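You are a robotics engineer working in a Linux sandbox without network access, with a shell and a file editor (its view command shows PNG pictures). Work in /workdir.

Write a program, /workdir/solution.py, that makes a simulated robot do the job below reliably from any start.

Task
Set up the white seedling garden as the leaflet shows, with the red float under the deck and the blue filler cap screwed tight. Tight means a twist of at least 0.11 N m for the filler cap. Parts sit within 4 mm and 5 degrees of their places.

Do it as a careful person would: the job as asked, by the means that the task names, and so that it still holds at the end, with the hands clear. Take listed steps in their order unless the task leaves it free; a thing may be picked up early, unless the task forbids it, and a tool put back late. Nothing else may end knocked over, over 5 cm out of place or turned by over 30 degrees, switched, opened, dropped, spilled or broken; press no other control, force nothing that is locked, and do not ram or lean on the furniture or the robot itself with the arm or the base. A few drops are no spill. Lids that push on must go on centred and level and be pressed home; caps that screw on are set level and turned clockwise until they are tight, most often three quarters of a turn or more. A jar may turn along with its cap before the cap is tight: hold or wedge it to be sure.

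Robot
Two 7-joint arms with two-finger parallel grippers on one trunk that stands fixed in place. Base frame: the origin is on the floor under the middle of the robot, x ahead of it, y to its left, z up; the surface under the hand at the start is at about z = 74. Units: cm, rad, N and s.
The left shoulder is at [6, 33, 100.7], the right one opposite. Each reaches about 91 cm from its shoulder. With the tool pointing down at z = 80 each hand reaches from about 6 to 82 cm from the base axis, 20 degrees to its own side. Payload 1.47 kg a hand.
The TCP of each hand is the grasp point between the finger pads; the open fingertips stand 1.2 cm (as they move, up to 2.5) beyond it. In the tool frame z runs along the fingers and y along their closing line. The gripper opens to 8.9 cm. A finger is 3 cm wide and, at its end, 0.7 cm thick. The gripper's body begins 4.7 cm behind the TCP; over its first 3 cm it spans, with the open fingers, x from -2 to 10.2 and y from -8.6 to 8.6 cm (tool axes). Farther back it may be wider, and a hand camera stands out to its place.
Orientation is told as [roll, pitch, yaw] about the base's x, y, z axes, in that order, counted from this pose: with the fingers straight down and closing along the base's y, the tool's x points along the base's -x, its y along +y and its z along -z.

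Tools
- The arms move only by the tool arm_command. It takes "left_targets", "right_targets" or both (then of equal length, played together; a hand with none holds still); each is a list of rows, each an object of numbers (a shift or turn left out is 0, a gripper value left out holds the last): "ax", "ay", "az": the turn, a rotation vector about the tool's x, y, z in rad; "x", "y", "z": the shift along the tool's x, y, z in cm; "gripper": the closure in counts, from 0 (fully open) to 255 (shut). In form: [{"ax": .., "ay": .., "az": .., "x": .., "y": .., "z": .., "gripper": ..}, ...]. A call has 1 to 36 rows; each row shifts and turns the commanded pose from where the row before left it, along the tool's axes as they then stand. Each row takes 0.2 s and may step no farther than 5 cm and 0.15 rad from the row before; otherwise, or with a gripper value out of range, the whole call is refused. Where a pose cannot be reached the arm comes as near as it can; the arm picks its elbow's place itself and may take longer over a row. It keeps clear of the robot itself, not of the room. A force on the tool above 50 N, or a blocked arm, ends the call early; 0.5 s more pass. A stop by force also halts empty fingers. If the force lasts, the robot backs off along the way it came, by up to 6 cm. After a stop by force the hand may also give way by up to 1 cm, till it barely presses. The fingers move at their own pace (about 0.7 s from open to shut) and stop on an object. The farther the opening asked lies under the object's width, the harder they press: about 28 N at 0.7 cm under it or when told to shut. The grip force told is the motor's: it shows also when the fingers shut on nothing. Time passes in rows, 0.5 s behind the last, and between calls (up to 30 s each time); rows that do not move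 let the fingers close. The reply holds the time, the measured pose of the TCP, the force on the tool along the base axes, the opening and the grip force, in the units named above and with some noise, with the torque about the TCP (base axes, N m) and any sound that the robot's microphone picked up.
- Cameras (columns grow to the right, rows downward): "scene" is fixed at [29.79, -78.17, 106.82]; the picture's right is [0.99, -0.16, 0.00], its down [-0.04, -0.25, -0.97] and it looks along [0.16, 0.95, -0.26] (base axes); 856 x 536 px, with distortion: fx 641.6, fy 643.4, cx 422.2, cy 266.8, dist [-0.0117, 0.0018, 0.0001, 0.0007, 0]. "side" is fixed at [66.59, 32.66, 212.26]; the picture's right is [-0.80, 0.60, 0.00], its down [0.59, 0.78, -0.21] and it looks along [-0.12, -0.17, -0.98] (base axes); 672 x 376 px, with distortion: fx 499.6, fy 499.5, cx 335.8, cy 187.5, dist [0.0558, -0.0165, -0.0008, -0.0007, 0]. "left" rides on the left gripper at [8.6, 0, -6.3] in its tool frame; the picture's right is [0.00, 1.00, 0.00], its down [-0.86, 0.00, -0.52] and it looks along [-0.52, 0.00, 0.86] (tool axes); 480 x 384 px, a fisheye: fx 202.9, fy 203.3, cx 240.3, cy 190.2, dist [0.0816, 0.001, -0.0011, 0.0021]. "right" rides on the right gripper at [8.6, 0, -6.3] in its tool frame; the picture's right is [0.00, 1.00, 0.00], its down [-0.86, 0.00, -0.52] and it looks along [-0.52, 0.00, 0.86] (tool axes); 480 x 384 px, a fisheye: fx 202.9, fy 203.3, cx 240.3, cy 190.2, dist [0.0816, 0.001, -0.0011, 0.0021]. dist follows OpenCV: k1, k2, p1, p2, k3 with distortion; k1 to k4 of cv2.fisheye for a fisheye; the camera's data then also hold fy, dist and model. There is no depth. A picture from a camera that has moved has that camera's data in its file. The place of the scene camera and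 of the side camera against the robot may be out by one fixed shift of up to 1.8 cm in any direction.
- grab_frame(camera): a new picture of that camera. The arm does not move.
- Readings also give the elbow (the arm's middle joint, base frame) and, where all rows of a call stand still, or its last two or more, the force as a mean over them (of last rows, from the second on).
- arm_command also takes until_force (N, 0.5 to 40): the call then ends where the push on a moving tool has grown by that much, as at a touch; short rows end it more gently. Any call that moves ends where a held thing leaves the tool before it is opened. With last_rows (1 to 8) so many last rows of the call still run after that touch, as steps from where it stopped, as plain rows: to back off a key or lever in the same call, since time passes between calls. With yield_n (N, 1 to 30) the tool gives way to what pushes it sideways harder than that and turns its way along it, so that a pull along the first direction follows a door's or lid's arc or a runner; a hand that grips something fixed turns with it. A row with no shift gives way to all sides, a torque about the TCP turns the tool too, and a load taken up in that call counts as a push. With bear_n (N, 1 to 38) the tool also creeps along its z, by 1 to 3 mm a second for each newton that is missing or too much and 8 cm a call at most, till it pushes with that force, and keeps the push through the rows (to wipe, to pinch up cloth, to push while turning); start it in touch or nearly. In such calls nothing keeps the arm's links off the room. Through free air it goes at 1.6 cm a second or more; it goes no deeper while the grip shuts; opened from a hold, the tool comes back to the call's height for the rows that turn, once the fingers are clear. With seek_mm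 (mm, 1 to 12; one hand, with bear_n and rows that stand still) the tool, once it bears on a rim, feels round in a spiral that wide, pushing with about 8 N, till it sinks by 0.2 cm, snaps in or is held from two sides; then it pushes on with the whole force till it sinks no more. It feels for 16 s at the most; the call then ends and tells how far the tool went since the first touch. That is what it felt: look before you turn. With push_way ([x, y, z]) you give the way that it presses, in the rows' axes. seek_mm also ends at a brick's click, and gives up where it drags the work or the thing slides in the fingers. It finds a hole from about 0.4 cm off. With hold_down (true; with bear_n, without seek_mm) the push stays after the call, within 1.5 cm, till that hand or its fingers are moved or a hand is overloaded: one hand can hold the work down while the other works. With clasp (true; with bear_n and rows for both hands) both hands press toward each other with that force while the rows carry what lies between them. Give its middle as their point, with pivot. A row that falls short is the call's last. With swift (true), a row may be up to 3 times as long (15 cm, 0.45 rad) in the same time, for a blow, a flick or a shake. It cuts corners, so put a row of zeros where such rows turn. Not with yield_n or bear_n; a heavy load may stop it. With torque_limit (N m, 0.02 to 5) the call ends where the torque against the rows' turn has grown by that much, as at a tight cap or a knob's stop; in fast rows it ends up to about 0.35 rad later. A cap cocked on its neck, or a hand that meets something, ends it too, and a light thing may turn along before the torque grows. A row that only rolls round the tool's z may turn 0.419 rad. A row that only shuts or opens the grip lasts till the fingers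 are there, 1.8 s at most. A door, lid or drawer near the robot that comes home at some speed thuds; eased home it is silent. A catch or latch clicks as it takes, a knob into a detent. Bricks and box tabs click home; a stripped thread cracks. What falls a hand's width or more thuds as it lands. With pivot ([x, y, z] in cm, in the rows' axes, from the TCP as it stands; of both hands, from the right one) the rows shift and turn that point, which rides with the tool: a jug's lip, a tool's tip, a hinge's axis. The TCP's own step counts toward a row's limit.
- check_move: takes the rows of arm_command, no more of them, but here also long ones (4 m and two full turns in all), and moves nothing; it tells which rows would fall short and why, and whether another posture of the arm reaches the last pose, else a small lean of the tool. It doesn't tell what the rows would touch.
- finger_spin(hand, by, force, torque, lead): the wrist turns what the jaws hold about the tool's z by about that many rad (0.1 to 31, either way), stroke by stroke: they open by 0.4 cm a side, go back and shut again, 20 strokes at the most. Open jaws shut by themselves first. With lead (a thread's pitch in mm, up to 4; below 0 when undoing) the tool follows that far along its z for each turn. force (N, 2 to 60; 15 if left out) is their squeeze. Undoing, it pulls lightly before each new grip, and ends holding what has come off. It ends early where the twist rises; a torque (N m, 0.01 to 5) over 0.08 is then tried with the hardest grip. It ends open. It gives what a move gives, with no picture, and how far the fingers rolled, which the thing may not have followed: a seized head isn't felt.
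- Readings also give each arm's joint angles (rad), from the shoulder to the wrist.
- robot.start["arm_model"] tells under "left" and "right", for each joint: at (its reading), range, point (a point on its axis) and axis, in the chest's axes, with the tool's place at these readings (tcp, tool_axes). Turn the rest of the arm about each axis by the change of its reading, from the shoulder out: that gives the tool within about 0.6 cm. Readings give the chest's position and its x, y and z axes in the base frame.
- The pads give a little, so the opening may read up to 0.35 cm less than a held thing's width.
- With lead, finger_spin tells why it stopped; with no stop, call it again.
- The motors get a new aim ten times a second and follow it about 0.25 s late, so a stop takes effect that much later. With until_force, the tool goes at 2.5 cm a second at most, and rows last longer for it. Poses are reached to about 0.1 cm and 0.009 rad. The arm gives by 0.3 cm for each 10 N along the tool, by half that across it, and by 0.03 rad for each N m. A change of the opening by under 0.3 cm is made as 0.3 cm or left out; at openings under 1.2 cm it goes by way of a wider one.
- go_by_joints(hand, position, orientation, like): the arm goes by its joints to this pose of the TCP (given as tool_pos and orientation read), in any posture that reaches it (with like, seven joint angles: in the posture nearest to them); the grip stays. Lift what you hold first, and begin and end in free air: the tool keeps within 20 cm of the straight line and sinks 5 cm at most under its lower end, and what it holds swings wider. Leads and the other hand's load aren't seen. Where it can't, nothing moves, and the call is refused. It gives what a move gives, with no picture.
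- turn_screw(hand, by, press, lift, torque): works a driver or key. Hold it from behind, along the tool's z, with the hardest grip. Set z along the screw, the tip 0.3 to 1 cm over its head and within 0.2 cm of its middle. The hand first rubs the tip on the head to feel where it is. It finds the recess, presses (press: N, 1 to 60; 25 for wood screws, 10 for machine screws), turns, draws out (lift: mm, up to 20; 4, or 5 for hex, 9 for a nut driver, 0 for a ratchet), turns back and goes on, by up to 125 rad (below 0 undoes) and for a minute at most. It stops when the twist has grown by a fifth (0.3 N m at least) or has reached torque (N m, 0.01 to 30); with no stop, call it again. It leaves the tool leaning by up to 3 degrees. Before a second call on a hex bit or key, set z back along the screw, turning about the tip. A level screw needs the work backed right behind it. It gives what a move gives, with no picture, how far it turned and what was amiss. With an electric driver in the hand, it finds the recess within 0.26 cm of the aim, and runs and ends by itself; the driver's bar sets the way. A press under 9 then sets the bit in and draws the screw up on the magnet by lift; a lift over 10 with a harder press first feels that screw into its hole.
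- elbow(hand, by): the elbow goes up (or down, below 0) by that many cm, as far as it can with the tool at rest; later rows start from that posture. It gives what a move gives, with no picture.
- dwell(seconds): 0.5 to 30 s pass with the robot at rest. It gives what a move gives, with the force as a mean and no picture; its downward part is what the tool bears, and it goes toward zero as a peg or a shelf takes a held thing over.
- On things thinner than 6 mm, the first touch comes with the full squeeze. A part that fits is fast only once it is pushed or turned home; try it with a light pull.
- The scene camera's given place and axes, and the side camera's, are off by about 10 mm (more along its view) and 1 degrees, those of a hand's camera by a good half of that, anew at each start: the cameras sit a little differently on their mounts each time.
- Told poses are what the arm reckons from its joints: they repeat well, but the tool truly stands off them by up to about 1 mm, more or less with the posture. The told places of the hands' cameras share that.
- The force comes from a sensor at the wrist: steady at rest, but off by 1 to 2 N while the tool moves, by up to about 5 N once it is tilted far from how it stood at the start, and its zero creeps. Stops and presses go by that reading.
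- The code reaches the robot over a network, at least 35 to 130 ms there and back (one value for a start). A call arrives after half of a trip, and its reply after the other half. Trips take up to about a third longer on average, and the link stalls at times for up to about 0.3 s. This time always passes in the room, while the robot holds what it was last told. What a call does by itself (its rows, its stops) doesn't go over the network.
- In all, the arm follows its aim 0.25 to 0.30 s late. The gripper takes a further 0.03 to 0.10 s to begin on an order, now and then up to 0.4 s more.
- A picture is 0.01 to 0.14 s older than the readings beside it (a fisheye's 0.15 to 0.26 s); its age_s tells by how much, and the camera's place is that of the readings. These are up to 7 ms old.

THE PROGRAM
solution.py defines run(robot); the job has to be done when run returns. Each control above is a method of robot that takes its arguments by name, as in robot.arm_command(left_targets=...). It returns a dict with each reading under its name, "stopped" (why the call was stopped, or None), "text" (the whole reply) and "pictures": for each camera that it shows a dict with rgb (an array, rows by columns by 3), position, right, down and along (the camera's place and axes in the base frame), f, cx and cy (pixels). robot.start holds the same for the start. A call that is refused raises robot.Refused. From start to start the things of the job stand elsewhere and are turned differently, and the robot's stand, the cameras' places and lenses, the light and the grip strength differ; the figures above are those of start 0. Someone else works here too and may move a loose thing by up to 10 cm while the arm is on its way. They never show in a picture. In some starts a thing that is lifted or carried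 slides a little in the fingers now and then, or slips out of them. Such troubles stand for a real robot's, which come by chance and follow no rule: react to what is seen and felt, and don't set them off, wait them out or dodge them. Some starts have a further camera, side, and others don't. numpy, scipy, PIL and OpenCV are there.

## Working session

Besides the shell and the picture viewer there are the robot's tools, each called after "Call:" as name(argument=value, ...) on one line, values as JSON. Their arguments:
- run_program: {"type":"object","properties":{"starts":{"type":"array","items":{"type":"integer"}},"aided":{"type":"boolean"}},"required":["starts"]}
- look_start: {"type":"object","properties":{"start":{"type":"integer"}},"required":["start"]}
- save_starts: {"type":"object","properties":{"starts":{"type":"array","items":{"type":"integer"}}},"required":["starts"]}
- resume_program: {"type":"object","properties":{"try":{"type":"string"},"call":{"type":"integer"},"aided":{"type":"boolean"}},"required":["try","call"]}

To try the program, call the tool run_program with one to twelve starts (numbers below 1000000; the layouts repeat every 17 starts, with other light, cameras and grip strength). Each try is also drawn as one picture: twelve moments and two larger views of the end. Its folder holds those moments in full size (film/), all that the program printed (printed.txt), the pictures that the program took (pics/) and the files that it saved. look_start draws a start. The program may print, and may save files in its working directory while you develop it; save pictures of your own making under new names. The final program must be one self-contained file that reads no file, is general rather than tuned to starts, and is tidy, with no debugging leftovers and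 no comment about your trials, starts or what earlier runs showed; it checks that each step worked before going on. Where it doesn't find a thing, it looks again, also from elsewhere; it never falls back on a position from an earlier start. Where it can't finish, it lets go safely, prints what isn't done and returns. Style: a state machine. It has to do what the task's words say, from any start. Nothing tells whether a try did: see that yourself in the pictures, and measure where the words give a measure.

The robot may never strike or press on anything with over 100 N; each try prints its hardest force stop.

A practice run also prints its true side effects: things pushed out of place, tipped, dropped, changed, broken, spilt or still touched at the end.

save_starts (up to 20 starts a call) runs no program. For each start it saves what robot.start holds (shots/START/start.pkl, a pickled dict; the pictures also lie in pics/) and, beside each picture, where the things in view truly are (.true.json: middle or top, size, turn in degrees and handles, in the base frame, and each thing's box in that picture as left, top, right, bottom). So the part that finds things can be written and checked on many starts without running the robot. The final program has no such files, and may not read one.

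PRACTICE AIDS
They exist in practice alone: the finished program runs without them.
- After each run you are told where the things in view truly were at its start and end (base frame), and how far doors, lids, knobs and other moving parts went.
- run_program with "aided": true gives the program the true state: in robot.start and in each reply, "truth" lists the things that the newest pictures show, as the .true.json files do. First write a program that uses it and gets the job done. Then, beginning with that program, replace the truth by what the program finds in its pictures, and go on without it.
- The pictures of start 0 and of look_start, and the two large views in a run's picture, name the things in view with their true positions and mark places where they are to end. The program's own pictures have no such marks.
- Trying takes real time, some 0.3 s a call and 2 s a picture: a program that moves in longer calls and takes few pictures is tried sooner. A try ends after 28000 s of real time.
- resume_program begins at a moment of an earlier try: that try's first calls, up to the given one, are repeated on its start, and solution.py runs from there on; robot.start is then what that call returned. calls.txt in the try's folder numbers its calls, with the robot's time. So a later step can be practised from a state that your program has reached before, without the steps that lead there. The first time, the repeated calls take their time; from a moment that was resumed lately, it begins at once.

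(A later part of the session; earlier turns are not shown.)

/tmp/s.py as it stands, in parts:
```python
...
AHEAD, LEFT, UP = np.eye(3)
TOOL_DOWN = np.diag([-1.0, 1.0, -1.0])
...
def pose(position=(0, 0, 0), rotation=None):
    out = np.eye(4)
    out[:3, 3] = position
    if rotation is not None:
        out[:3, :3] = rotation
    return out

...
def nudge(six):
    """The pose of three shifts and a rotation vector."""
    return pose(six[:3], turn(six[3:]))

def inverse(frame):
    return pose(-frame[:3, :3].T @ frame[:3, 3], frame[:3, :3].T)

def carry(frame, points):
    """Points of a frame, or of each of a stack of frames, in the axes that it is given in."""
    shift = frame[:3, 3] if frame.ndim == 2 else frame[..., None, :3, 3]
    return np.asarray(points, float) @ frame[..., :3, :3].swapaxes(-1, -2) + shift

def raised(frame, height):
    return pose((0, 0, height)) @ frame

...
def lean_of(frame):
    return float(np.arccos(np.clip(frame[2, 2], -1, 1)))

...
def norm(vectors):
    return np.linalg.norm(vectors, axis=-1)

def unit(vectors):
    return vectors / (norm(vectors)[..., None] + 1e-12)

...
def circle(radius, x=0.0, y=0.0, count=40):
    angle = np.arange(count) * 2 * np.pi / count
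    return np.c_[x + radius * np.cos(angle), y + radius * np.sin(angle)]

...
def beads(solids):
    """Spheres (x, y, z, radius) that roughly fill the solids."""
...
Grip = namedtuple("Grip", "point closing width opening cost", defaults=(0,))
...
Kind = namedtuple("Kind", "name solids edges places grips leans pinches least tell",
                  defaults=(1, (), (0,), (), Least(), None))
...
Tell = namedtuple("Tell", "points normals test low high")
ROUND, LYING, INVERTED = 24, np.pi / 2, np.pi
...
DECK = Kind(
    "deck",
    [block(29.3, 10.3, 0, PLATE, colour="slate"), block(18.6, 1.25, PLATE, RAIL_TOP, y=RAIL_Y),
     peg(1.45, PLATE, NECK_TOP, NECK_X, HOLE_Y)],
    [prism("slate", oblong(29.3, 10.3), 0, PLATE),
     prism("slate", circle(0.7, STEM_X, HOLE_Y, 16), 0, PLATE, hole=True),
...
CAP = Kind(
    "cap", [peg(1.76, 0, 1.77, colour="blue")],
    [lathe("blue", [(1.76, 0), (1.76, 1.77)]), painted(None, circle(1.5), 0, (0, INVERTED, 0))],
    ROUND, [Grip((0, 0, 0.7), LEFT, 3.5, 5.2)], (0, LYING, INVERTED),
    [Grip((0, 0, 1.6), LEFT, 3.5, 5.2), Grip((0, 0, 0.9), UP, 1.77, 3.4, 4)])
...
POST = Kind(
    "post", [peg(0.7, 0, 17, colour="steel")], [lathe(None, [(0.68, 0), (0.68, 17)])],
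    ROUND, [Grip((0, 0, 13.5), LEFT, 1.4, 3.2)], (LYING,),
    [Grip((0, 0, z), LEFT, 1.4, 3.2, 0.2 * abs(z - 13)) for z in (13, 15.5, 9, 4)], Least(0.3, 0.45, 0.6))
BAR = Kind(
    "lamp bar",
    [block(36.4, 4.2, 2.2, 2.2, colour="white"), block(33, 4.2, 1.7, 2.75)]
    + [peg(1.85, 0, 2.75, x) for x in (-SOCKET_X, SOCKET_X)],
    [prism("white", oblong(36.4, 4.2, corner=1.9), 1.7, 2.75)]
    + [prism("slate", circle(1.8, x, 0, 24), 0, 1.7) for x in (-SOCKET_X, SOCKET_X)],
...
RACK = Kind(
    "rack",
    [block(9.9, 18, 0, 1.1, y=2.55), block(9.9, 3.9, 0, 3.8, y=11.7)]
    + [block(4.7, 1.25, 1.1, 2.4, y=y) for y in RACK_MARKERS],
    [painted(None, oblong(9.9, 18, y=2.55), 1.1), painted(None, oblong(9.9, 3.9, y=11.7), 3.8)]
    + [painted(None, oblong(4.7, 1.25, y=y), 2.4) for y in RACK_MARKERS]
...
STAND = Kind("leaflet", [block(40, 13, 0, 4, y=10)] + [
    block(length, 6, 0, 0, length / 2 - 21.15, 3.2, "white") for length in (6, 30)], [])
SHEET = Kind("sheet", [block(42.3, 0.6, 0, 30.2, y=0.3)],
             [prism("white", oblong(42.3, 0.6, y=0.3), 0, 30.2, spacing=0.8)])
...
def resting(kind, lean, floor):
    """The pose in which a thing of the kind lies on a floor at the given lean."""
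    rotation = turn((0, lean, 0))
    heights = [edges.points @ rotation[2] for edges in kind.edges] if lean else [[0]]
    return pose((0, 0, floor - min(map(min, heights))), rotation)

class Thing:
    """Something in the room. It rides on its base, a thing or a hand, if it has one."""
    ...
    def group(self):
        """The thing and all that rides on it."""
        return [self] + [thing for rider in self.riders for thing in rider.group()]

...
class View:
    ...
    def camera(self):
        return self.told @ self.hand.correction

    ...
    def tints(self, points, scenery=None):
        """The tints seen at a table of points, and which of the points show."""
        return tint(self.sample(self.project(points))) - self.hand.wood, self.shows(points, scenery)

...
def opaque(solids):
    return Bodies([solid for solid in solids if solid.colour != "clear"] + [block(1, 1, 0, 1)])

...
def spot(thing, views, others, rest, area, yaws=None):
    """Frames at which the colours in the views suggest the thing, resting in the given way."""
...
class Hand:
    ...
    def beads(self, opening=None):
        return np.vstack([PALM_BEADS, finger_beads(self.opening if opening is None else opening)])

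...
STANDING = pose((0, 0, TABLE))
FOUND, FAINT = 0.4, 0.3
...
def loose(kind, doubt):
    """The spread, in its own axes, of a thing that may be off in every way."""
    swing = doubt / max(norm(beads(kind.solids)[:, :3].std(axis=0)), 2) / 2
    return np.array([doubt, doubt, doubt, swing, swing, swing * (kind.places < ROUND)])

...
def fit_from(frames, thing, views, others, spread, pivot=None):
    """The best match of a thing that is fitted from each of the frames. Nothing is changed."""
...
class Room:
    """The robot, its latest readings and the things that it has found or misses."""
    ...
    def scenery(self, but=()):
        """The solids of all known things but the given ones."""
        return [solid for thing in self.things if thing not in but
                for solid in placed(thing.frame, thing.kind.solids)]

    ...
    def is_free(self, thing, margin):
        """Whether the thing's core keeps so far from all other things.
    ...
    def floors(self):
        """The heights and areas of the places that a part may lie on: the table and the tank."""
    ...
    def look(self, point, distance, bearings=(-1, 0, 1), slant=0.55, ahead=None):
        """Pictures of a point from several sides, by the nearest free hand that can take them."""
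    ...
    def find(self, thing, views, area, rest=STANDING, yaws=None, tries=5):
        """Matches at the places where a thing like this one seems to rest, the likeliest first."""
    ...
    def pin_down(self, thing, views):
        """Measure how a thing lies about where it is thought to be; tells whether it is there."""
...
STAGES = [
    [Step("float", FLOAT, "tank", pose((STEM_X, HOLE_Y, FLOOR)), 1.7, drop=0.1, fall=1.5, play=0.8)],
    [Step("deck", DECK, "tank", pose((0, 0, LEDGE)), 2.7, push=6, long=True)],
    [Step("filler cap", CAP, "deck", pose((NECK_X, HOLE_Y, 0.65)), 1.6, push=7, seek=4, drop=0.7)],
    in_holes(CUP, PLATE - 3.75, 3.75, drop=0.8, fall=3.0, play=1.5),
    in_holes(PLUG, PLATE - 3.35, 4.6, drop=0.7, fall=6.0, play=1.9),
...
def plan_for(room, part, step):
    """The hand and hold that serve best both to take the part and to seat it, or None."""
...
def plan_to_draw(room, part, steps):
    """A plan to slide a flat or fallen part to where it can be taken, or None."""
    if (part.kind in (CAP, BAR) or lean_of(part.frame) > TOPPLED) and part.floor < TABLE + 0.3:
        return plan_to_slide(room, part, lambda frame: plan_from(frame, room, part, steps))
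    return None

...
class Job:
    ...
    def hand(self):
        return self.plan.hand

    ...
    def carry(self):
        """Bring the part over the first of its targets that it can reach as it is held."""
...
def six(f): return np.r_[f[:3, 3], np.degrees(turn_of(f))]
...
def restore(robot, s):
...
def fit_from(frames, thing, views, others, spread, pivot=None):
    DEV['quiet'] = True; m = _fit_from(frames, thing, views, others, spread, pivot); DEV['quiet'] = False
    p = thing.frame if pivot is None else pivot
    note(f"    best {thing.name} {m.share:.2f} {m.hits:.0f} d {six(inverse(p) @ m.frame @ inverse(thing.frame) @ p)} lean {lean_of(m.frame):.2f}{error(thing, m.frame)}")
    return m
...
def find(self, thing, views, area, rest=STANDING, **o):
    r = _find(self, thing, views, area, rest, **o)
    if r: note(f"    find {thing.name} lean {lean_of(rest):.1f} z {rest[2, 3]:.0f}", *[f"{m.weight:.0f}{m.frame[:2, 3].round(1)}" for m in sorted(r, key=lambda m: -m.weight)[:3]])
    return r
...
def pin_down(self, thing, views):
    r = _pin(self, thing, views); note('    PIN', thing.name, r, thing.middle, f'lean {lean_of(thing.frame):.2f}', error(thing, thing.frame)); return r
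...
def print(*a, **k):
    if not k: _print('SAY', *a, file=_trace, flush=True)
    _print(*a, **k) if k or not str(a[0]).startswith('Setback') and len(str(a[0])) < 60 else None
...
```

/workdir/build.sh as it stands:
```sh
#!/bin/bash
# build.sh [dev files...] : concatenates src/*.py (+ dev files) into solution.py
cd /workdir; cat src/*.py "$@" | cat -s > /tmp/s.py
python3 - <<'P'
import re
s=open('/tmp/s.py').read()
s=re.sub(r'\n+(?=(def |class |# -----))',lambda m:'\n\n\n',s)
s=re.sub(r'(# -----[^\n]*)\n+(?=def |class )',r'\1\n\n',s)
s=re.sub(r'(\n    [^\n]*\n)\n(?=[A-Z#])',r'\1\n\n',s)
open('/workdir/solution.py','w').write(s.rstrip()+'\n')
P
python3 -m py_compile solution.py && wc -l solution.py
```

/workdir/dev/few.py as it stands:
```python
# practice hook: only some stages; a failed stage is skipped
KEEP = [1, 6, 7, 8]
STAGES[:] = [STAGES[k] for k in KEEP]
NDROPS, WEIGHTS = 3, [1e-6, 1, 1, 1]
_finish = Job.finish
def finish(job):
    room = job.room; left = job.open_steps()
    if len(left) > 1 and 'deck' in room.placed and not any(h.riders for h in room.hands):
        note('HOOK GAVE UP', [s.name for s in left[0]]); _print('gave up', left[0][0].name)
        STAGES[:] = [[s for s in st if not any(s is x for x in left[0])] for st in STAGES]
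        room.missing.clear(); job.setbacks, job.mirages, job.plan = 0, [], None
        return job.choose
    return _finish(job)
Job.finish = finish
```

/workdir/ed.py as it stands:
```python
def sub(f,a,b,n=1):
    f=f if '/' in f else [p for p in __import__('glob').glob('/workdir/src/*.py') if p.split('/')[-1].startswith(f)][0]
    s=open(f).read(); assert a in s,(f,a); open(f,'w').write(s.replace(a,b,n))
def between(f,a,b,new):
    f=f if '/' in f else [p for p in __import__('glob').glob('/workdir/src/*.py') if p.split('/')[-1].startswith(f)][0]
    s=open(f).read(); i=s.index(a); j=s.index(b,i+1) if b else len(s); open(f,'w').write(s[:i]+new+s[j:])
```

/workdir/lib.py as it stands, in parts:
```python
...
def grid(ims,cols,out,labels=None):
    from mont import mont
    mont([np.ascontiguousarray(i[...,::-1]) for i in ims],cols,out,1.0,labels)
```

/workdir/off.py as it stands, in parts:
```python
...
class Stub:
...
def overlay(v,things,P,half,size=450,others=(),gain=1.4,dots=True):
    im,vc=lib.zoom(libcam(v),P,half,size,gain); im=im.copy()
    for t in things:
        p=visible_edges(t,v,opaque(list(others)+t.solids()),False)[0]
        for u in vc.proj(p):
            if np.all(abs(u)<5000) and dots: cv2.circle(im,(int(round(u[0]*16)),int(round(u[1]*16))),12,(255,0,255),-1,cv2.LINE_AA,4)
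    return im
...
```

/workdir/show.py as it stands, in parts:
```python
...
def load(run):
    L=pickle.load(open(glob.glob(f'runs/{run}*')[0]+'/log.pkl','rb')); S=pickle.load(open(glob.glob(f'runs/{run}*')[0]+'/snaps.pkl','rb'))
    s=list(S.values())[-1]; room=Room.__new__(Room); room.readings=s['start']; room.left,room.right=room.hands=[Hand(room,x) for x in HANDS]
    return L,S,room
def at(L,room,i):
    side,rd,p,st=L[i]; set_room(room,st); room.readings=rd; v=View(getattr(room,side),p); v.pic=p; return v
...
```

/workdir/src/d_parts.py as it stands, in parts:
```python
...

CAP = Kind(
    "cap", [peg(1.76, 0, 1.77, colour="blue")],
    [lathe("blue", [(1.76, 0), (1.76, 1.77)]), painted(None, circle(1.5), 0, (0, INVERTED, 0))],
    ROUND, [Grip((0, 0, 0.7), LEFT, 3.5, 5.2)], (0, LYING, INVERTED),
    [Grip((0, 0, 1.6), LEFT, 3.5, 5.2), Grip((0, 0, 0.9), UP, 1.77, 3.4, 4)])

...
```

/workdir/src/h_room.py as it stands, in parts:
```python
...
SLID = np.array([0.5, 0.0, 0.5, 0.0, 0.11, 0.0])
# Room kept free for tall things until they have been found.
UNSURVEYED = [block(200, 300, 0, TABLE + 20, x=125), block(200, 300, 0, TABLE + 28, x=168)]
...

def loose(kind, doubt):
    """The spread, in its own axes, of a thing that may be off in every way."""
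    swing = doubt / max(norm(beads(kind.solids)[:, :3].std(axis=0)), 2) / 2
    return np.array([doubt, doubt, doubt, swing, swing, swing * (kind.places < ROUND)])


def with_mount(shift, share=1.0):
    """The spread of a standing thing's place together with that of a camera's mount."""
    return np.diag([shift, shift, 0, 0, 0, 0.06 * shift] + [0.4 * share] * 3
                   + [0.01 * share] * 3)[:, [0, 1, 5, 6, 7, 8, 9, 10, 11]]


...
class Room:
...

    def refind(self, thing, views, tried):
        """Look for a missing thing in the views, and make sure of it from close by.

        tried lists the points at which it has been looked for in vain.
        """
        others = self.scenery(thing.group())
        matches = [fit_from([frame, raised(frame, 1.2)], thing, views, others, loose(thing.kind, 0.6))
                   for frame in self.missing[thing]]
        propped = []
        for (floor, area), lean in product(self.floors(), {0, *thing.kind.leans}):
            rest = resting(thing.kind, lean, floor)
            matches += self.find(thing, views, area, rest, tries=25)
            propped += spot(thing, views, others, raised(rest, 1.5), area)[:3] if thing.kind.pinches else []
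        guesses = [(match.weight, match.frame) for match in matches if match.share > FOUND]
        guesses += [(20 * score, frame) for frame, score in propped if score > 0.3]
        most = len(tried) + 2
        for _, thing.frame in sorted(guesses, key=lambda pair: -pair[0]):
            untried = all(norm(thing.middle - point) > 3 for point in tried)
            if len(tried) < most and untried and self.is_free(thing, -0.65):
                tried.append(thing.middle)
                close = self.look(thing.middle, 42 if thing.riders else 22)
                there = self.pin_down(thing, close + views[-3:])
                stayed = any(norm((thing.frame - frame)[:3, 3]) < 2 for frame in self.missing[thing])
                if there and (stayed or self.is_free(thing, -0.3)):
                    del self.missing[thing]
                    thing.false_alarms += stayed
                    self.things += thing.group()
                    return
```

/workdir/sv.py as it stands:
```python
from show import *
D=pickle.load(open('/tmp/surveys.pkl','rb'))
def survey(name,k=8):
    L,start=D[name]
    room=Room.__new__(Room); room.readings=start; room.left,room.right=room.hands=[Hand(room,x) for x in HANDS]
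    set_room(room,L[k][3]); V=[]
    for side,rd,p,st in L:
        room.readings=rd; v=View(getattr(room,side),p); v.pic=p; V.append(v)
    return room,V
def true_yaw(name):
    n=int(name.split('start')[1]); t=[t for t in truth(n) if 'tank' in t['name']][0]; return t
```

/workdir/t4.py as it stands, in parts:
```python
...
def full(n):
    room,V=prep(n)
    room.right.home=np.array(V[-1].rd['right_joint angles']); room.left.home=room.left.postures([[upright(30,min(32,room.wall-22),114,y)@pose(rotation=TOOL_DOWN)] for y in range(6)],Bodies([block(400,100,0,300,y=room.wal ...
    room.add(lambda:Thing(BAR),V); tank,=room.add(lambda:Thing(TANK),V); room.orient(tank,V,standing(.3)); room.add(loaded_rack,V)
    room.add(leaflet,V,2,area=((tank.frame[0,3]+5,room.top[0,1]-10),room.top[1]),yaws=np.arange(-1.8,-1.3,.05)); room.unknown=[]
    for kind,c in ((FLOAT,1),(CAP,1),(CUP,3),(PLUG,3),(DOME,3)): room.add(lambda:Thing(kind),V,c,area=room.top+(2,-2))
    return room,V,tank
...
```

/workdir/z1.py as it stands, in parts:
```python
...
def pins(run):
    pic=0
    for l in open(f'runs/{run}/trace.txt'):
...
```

View /workdir/v/a.png

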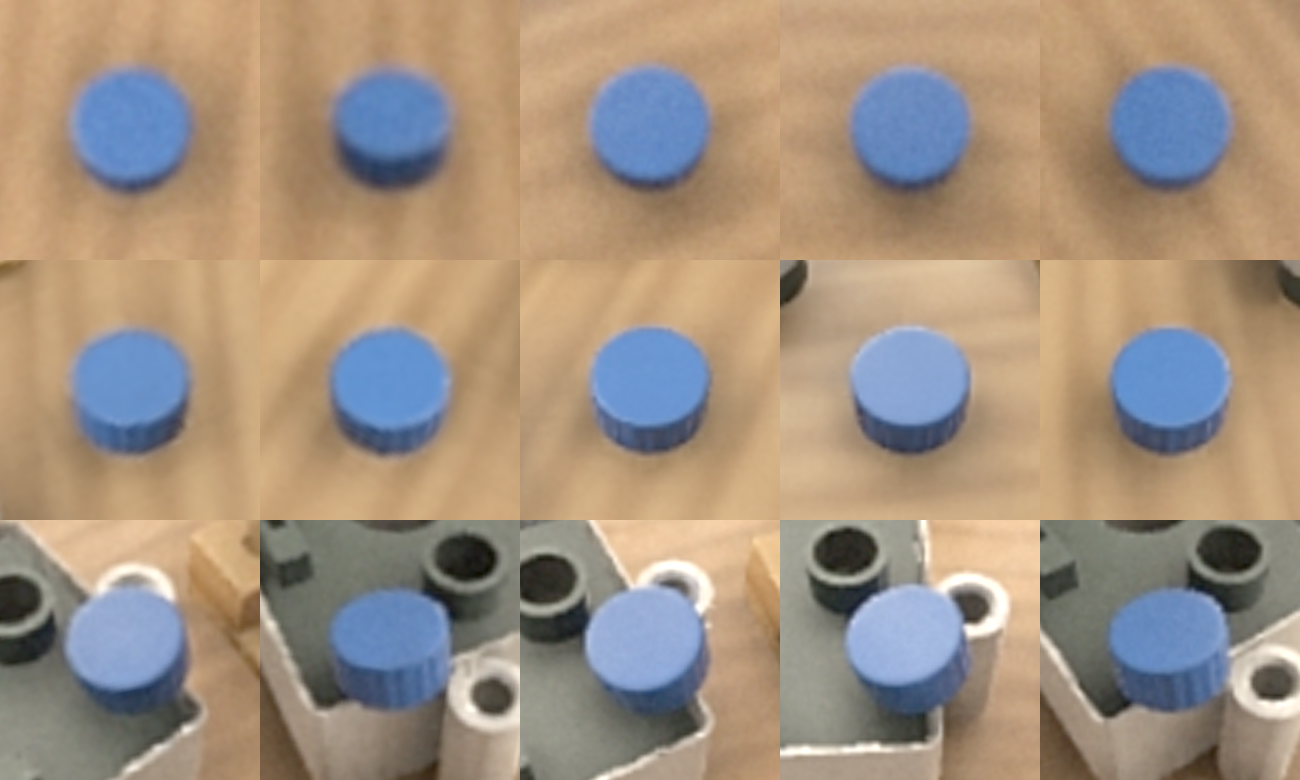

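```bash
cd /workdir && cat > t11.py <<'EOF'
from z1 import *
import subprocess
ims=[];lab=[]
runs=[l.split('/')[1] for l in subprocess.getoutput('grep -l "PIN cap True" runs/*/trace.txt').split()]
for run in runs:
    L,S,room=load(run); done=0
    for pic,name,ok,mid,lean,e in pins(run):
        if name=='cap' and ok=='True':
            views=[at(L,room,i) for i in range(pic-5,pic+1)]; views=views[3:]+views[:3]
            t=Thing(CAP,resting(CAP,lean,74)); t.frame=pose(mid-t.middle)@t.frame
            ok2=room.pin_down(t,views); print(run,pic,lean,'->',ok2,round(lean_of(t.frame),2))
            if 1.2<lean<2 and not done:
                done=1
                for i in (pic-2,pic-1,pic): ims.append(overlay(at(L,room,i),[],mid,3.5,200,[],1.2)); lab.append(f'{run[-3:]}:{i}')
lib.grid(ims,6,'v/a.png',lab)
EOF
python3 t11.py
```

```text
025_start71 9 1.57 -> False 1.57
026_start78 41 0.0 -> True 0.0
028_start86 56 0.05 -> True 0.06
028_start87 84 1.57 -> False 1.57
028_start88 40 1.57 -> True 1.57
031_start107 42 1.57 -> True 0.69
031_start109 42 3.14 -> True 0.0
031_start110 41 0.0 -> True 0.0
031_start112 42 3.14 -> True 0.0
034_start125 42 0.0 -> True 0.0
034_start127 54 0.0 -> True 0.0
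034_start128 50 0.0 -> True 0.0
034_start131 41 0.0 -> True 0.0
034_start132 42 2.96 -> True 2.96
034_start132 51 1.57 -> True 1.57
034_start132 60 1.57 -> True 1.57
034_start132 69 1.57 -> True 1.57
034_start132 78 1.57 -> True 1.57
034_start132 87 1.57 -> True 1.57
043_start187 41 0.0 -> True 0.0
043_start195 41 0.0 -> True 0.0
044_start207 38 3.14 -> False 3.14
044_start207 88 3.14 -> True 3.14
```

View /workdir/v/a.png

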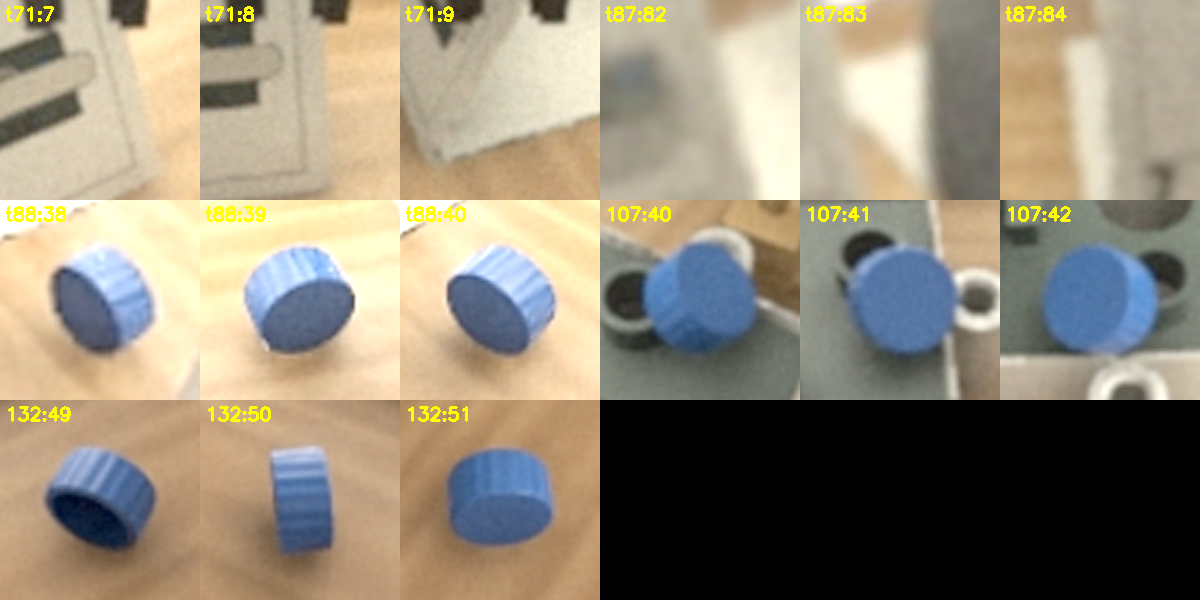

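```bash
cd /workdir && cat > t11.py <<'EOF'
from sv import *
R=[]
P=np.c_[circle(0.8,count=12),np.full(12,1.77)]
for name in D:
    room,V=survey(name,16)
    c=[t for t in room.things if t.kind is CAP]
    if not c: continue
    row=[]
    for v in V:
        t,s=v.tints(carry(c[0].frame,P)[None],opaque(room.scenery(c)))
        if s.all() and unit(v.camera[:3,3]-c[0].middle)[2]>.35: row.append(np.median(t[0],axis=0))
    if row: R.append(np.median(row,axis=0))
print(len(R),np.percentile(R,[0,5,50,95,100],axis=0))
for run,pics,mid in (('034_start132',(37,38,39,40,41,42),(71.4,-11.93,82.5)),('044_start207',(35,36,37,38),(91.4,-32.2,75.77))):
    L,S,room=load(run)
    print(run,[np.median(at(L,room,i).tints((P-(0,0,1.77)+mid)[None])[0][0],axis=0) for i in pics])
from z1 import pins
for run in '034_start132','028_start88':
  L,S,room=load(run)
  for pic,name,ok,mid,lean,e in pins(run):
    if name=='cap' and ok=='True' and 1<lean<2:
        views=[at(L,room,i) for i in range(pic-5,pic+1)]
        t=Thing(CAP,resting(CAP,lean,74)); t.frame=pose(mid-t.middle)@t.frame; room.pin_down(t,views)
        for z,sg in ((0,-1),(1.77,1)):
            Q=P*(1,1,0)+(0,0,z)
            print(run,pic,z,[np.median(v.tints(carry(t.frame,Q)[None])[0][0,:,2]).round(2) for v in views if sg*unit(carry(inverse(t.frame),v.camera[:3,3]))[2]>.35])
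EOF
python3 t11.py
```

```text
125 [[-0.72 -0.85 -0.09]
 [-0.69 -0.84 -0.07]
 [-0.65 -0.82 -0.04]
 [-0.57 -0.76  0.02]
 [-0.48 -0.68  0.05]]
034_start132 [array([-0.49, -0.68,  0.05]), array([-0.46, -0.67,  0.06]), array([-0.68, -0.83, -0.04]), array([-0.49, -0.69,  0.07]), array([-0.46, -0.66,  0.09]), array([-0.67, -0.81, -0.02])]
044_start207 [array([-0.69, -0.79,  0.03]), array([-0.68, -0.8 ,  0.03]), array([-0.69, -0.8 ,  0.03]), array([-0.66, -0.79,  0.05])]
034_start132 51 0 [np.float64(-0.57), np.float64(-0.61)]
034_start132 51 1.77 [np.float64(-0.17), np.float64(-0.18)]
034_start132 60 0 [np.float64(-0.6)]
034_start132 60 1.77 [np.float64(-0.21), np.float64(-0.23)]
034_start132 69 0 [np.float64(-0.4), np.float64(-0.58), np.float64(-0.43), np.float64(-0.56)]
034_start132 69 1.77 []
034_start132 78 0 [np.float64(-0.45), np.float64(-0.58), np.float64(-0.45), np.float64(-0.57)]
034_start132 78 1.77 []
034_start132 87 0 [np.float64(-0.4), np.float64(-0.56), np.float64(-0.43), np.float64(-0.54)]
034_start132 87 1.77 []
028_start88 40 0 [np.float64(-0.25), np.float64(-0.24), np.float64(-0.25), np.float64(-0.21), np.float64(-0.25)]
028_start88 40 1.77 []
```

```bash
cd /workdir && python3 - <<'EOF'
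from ed import *
sub('d','''CAP = Kind(
''','''# A cap's mouth looks darker than its top.
CAP = Kind(
''')
sub('d','''    [Grip((0, 0, 1.6), LEFT, 3.5, 5.2), Grip((0, 0, 0.9), UP, 1.77, 3.4, 4)])''',
'''    [Grip((0, 0, 1.6), LEFT, 3.5, 5.2), Grip((0, 0, 0.9), UP, 1.77, 3.4, 4)],
    tell=Tell(np.c_[circle(0.8, count=12), np.zeros(12)], -UP, lambda tints: tints[:, 2] < -0.13, 0.2, 0.6))''')
between('h','def loose(kind','def with_mount','''def loose(kind, doubt):
    """The spread, in its own axes, of a thing that may be off in every way."""
    extent = beads(kind.solids)[:, :3].var(axis=0)
    swings = doubt / np.maximum(np.sqrt(extent.sum() - extent), 2) / 2
    return np.r_[doubt, doubt, doubt, swings * (1, 1, kind.places < ROUND)]


''')
between('h','    def refind(self',None,'''    def guesses(self, thing, views):
        """Frames at which the views suggest a missing thing, the likeliest first.

        It may be where it was last known, rest on a floor, or lie propped on something.
        """
        kind, others, propped = thing.kind, self.scenery(thing.group()), []
        starts = [[frame, raised(frame, 1.2)] for frame in self.missing[thing]]
        for height in PROPS if kind in (DECK, BAR) else ():
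            starts += [[frame @ nudge((0, 0, 0, *tip, 0)) for tip in TIPS] for frame, _
                       in spot(thing, views, others, raised(STANDING, height), self.top)[:3]]
        matches = [fit_from(frames, thing, views, others, loose(kind, 0.6)) for frames in starts]
        for (floor, area), lean in product(self.floors(), {0, *kind.leans}):
            rest = resting(kind, lean, floor)
            matches += self.find(thing, views, area, rest, tries=25)
            propped += spot(thing, views, others, raised(rest, PROPS[0]), area)[:3] if kind.pinches else []
        guesses = [(match.weight, match.frame) for match in matches if match.share > FOUND]
        guesses += [(20 * score, frame) for frame, score in propped if score > 0.3]
        return [frame for _, frame in sorted(guesses, key=lambda pair: -pair[0])]

    def refind(self, thing, views, tried):
        """Look for a missing thing in the views, and make sure of it from close by.

        tried lists the points at which it has been looked for in vain.
        """
        most = len(tried) + 2
        for thing.frame in self.guesses(thing, views):
            untried = all(norm(thing.middle - point) > 3 for point in tried)
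            if len(tried) < most and untried and self.is_free(thing, -0.65):
                tried.append(thing.middle)
                close = self.look(thing.middle, 42 if thing.riders else 22)
                there = self.pin_down(thing, close + views[-3:])
                stayed = any(norm((thing.frame - frame)[:3, 3]) < 2 for frame in self.missing[thing])
                if there and (stayed or self.is_free(thing, -0.3)):
                    del self.missing[thing]
                    thing.false_alarms += stayed
                    self.things += thing.group()
                    return
''')
sub('h','''# Room kept free for tall''','''# The heights at which a fallen part may lie propped, and how a long one may be tipped there.
PROPS, TIPS = (1.5, 4.5, 7.5), list(product((-0.3, 0, 0.3), (-0.15, 0, 0.15)))
# Room kept free for tall''')
EOF
cat > t12.py <<'EOF'
from show import *
L,S,room=load('044_start198')
views=[at(L,room,i) for i in (29,30,31)]
job=restore(Stub(),S[108,'search']); r=job.room; t=list(r.missing)[0]
for th in r.things+[t]: th.false_alarms=0
t0=time.time(); G=r.guesses(t,views); print(time.time()-t0,[six(g) for g in G[:4]])
t.frame=G[0]; print(r.is_free(t,-.65), r.pin_down(t,views+[at(L,room,i) for i in (32,33,34)]),six(t.frame),r.is_free(t,-.3))
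del r.missing[t]; r.things.append(t); p=plan_for(r,t,STAGES[1][0]); print(p and (p.hand.side,p.grip))
L,S,room=load('044_start207')
job=restore(Stub(),S[137,'search']); r=job.room; t=list(r.missing)[0]
views=[at(L,room,i) for i in (35,36,37)]
G=r.guesses(t,views); t.frame=G[0]; print([six(g) for g in G[:3]]); print(r.pin_down(t,views+[at(L,room,38)]),six(t.frame))
del r.missing[t]; r.things.append(t); r.readings=L[38][1]
allthings=r.things
print([(x.name,six(x.frame)) for x in r.things if x.kind in (STAND,POST,RACK)])
for drop in ((),(STAND,SHEET),(POST,),(STAND,SHEET,POST,RACK)):
    r.things=[x for x in allthings if x.kind not in drop]
    p=plan_to_draw(r,t,[STAGES[2][0]]); print([k.name for k in drop],p and (p.hand.side,p.slide,lean_of(p.hold@pose(rotation=TOOL_DOWN))))
EOF
python3 t12.py
```

```text
8.02652645111084 [array([ 48.52,   0.23,  75.63,  -9.72,  -8.82, 109.11]), array([ 48.52,   0.26,  75.72,  -9.25,  -9.72, 109.42]), array([ 50.77,  -6.22,  75.93,  -9.61,  -8.57, 109.01]), array([ 48.53,   0.23,  75.65,   8.1 ,  -8.64, -70.35])]
True True [ 48.51   0.25  75.63  -9.63  -8.57 109.1 ] True
('left', Grip(point=(0, -3.8, 1.2), closing=array([0., 1., 0.]), width=1.25, opening=3.0, cost=0.0))
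[array([ 91.37, -32.2 ,  74.  ,   0.  ,   0.  ,   0.  ]), array([  73.38,   -1.17,   82.16, -122.7 ,    9.43,  122.7 ]), array([ 65.63,   6.97,  82.17,   0.  , 180.  ,   0.  ])]
True [ 91.36 -32.2   74.     0.     0.     0.41]
[('rack', array([ 55.83, -34.44,  74.  ,  -0.  ,  -0.  , -91.58])), ('post', array([ 67.6 , -32.15,  75.  ,  -0.  ,  -0.  , -91.58])), ('post', array([ 67.45, -37.38,  75.  ,  -0.  ,  -0.  , -91.58])), ('leaflet', array([ 80.43, -59.27,  74.  ,  -0.  ,  -0.  , -90.13])), ('leaflet', array([ 78.59,  -3.34,  74.  ,  -0.  ,  -0.  , -94.1 ]))]
[] None
['leaflet', 'sheet'] None
['post'] ('right', array([-10.,   0.,   0.]), 0.9000000000007937)
['leaflet', 'sheet', 'post', 'rack'] ('right', array([-5.,  0.,  0.]), 0.7800000000010112)
```

```bash
cd /workdir && sed -i 's/^KEEP = .*/KEEP = [0, 1, 7, 8]/; s/^NDROPS, WEIGHTS = .*/NDROPS, NSLIDES, WEIGHTS = 2, 0, [1e-6, 1, 1e-6, 1]/' dev/few.py && ./build.sh && python3 names.py && ./build.sh dev/log.py dev/drop.py dev/few.py
```

```text
2138 solution.py
unused local score in spot
unused globals ['run']
unused methods ['__init__'] unread attrs []
long lines []
2398 solution.py
```

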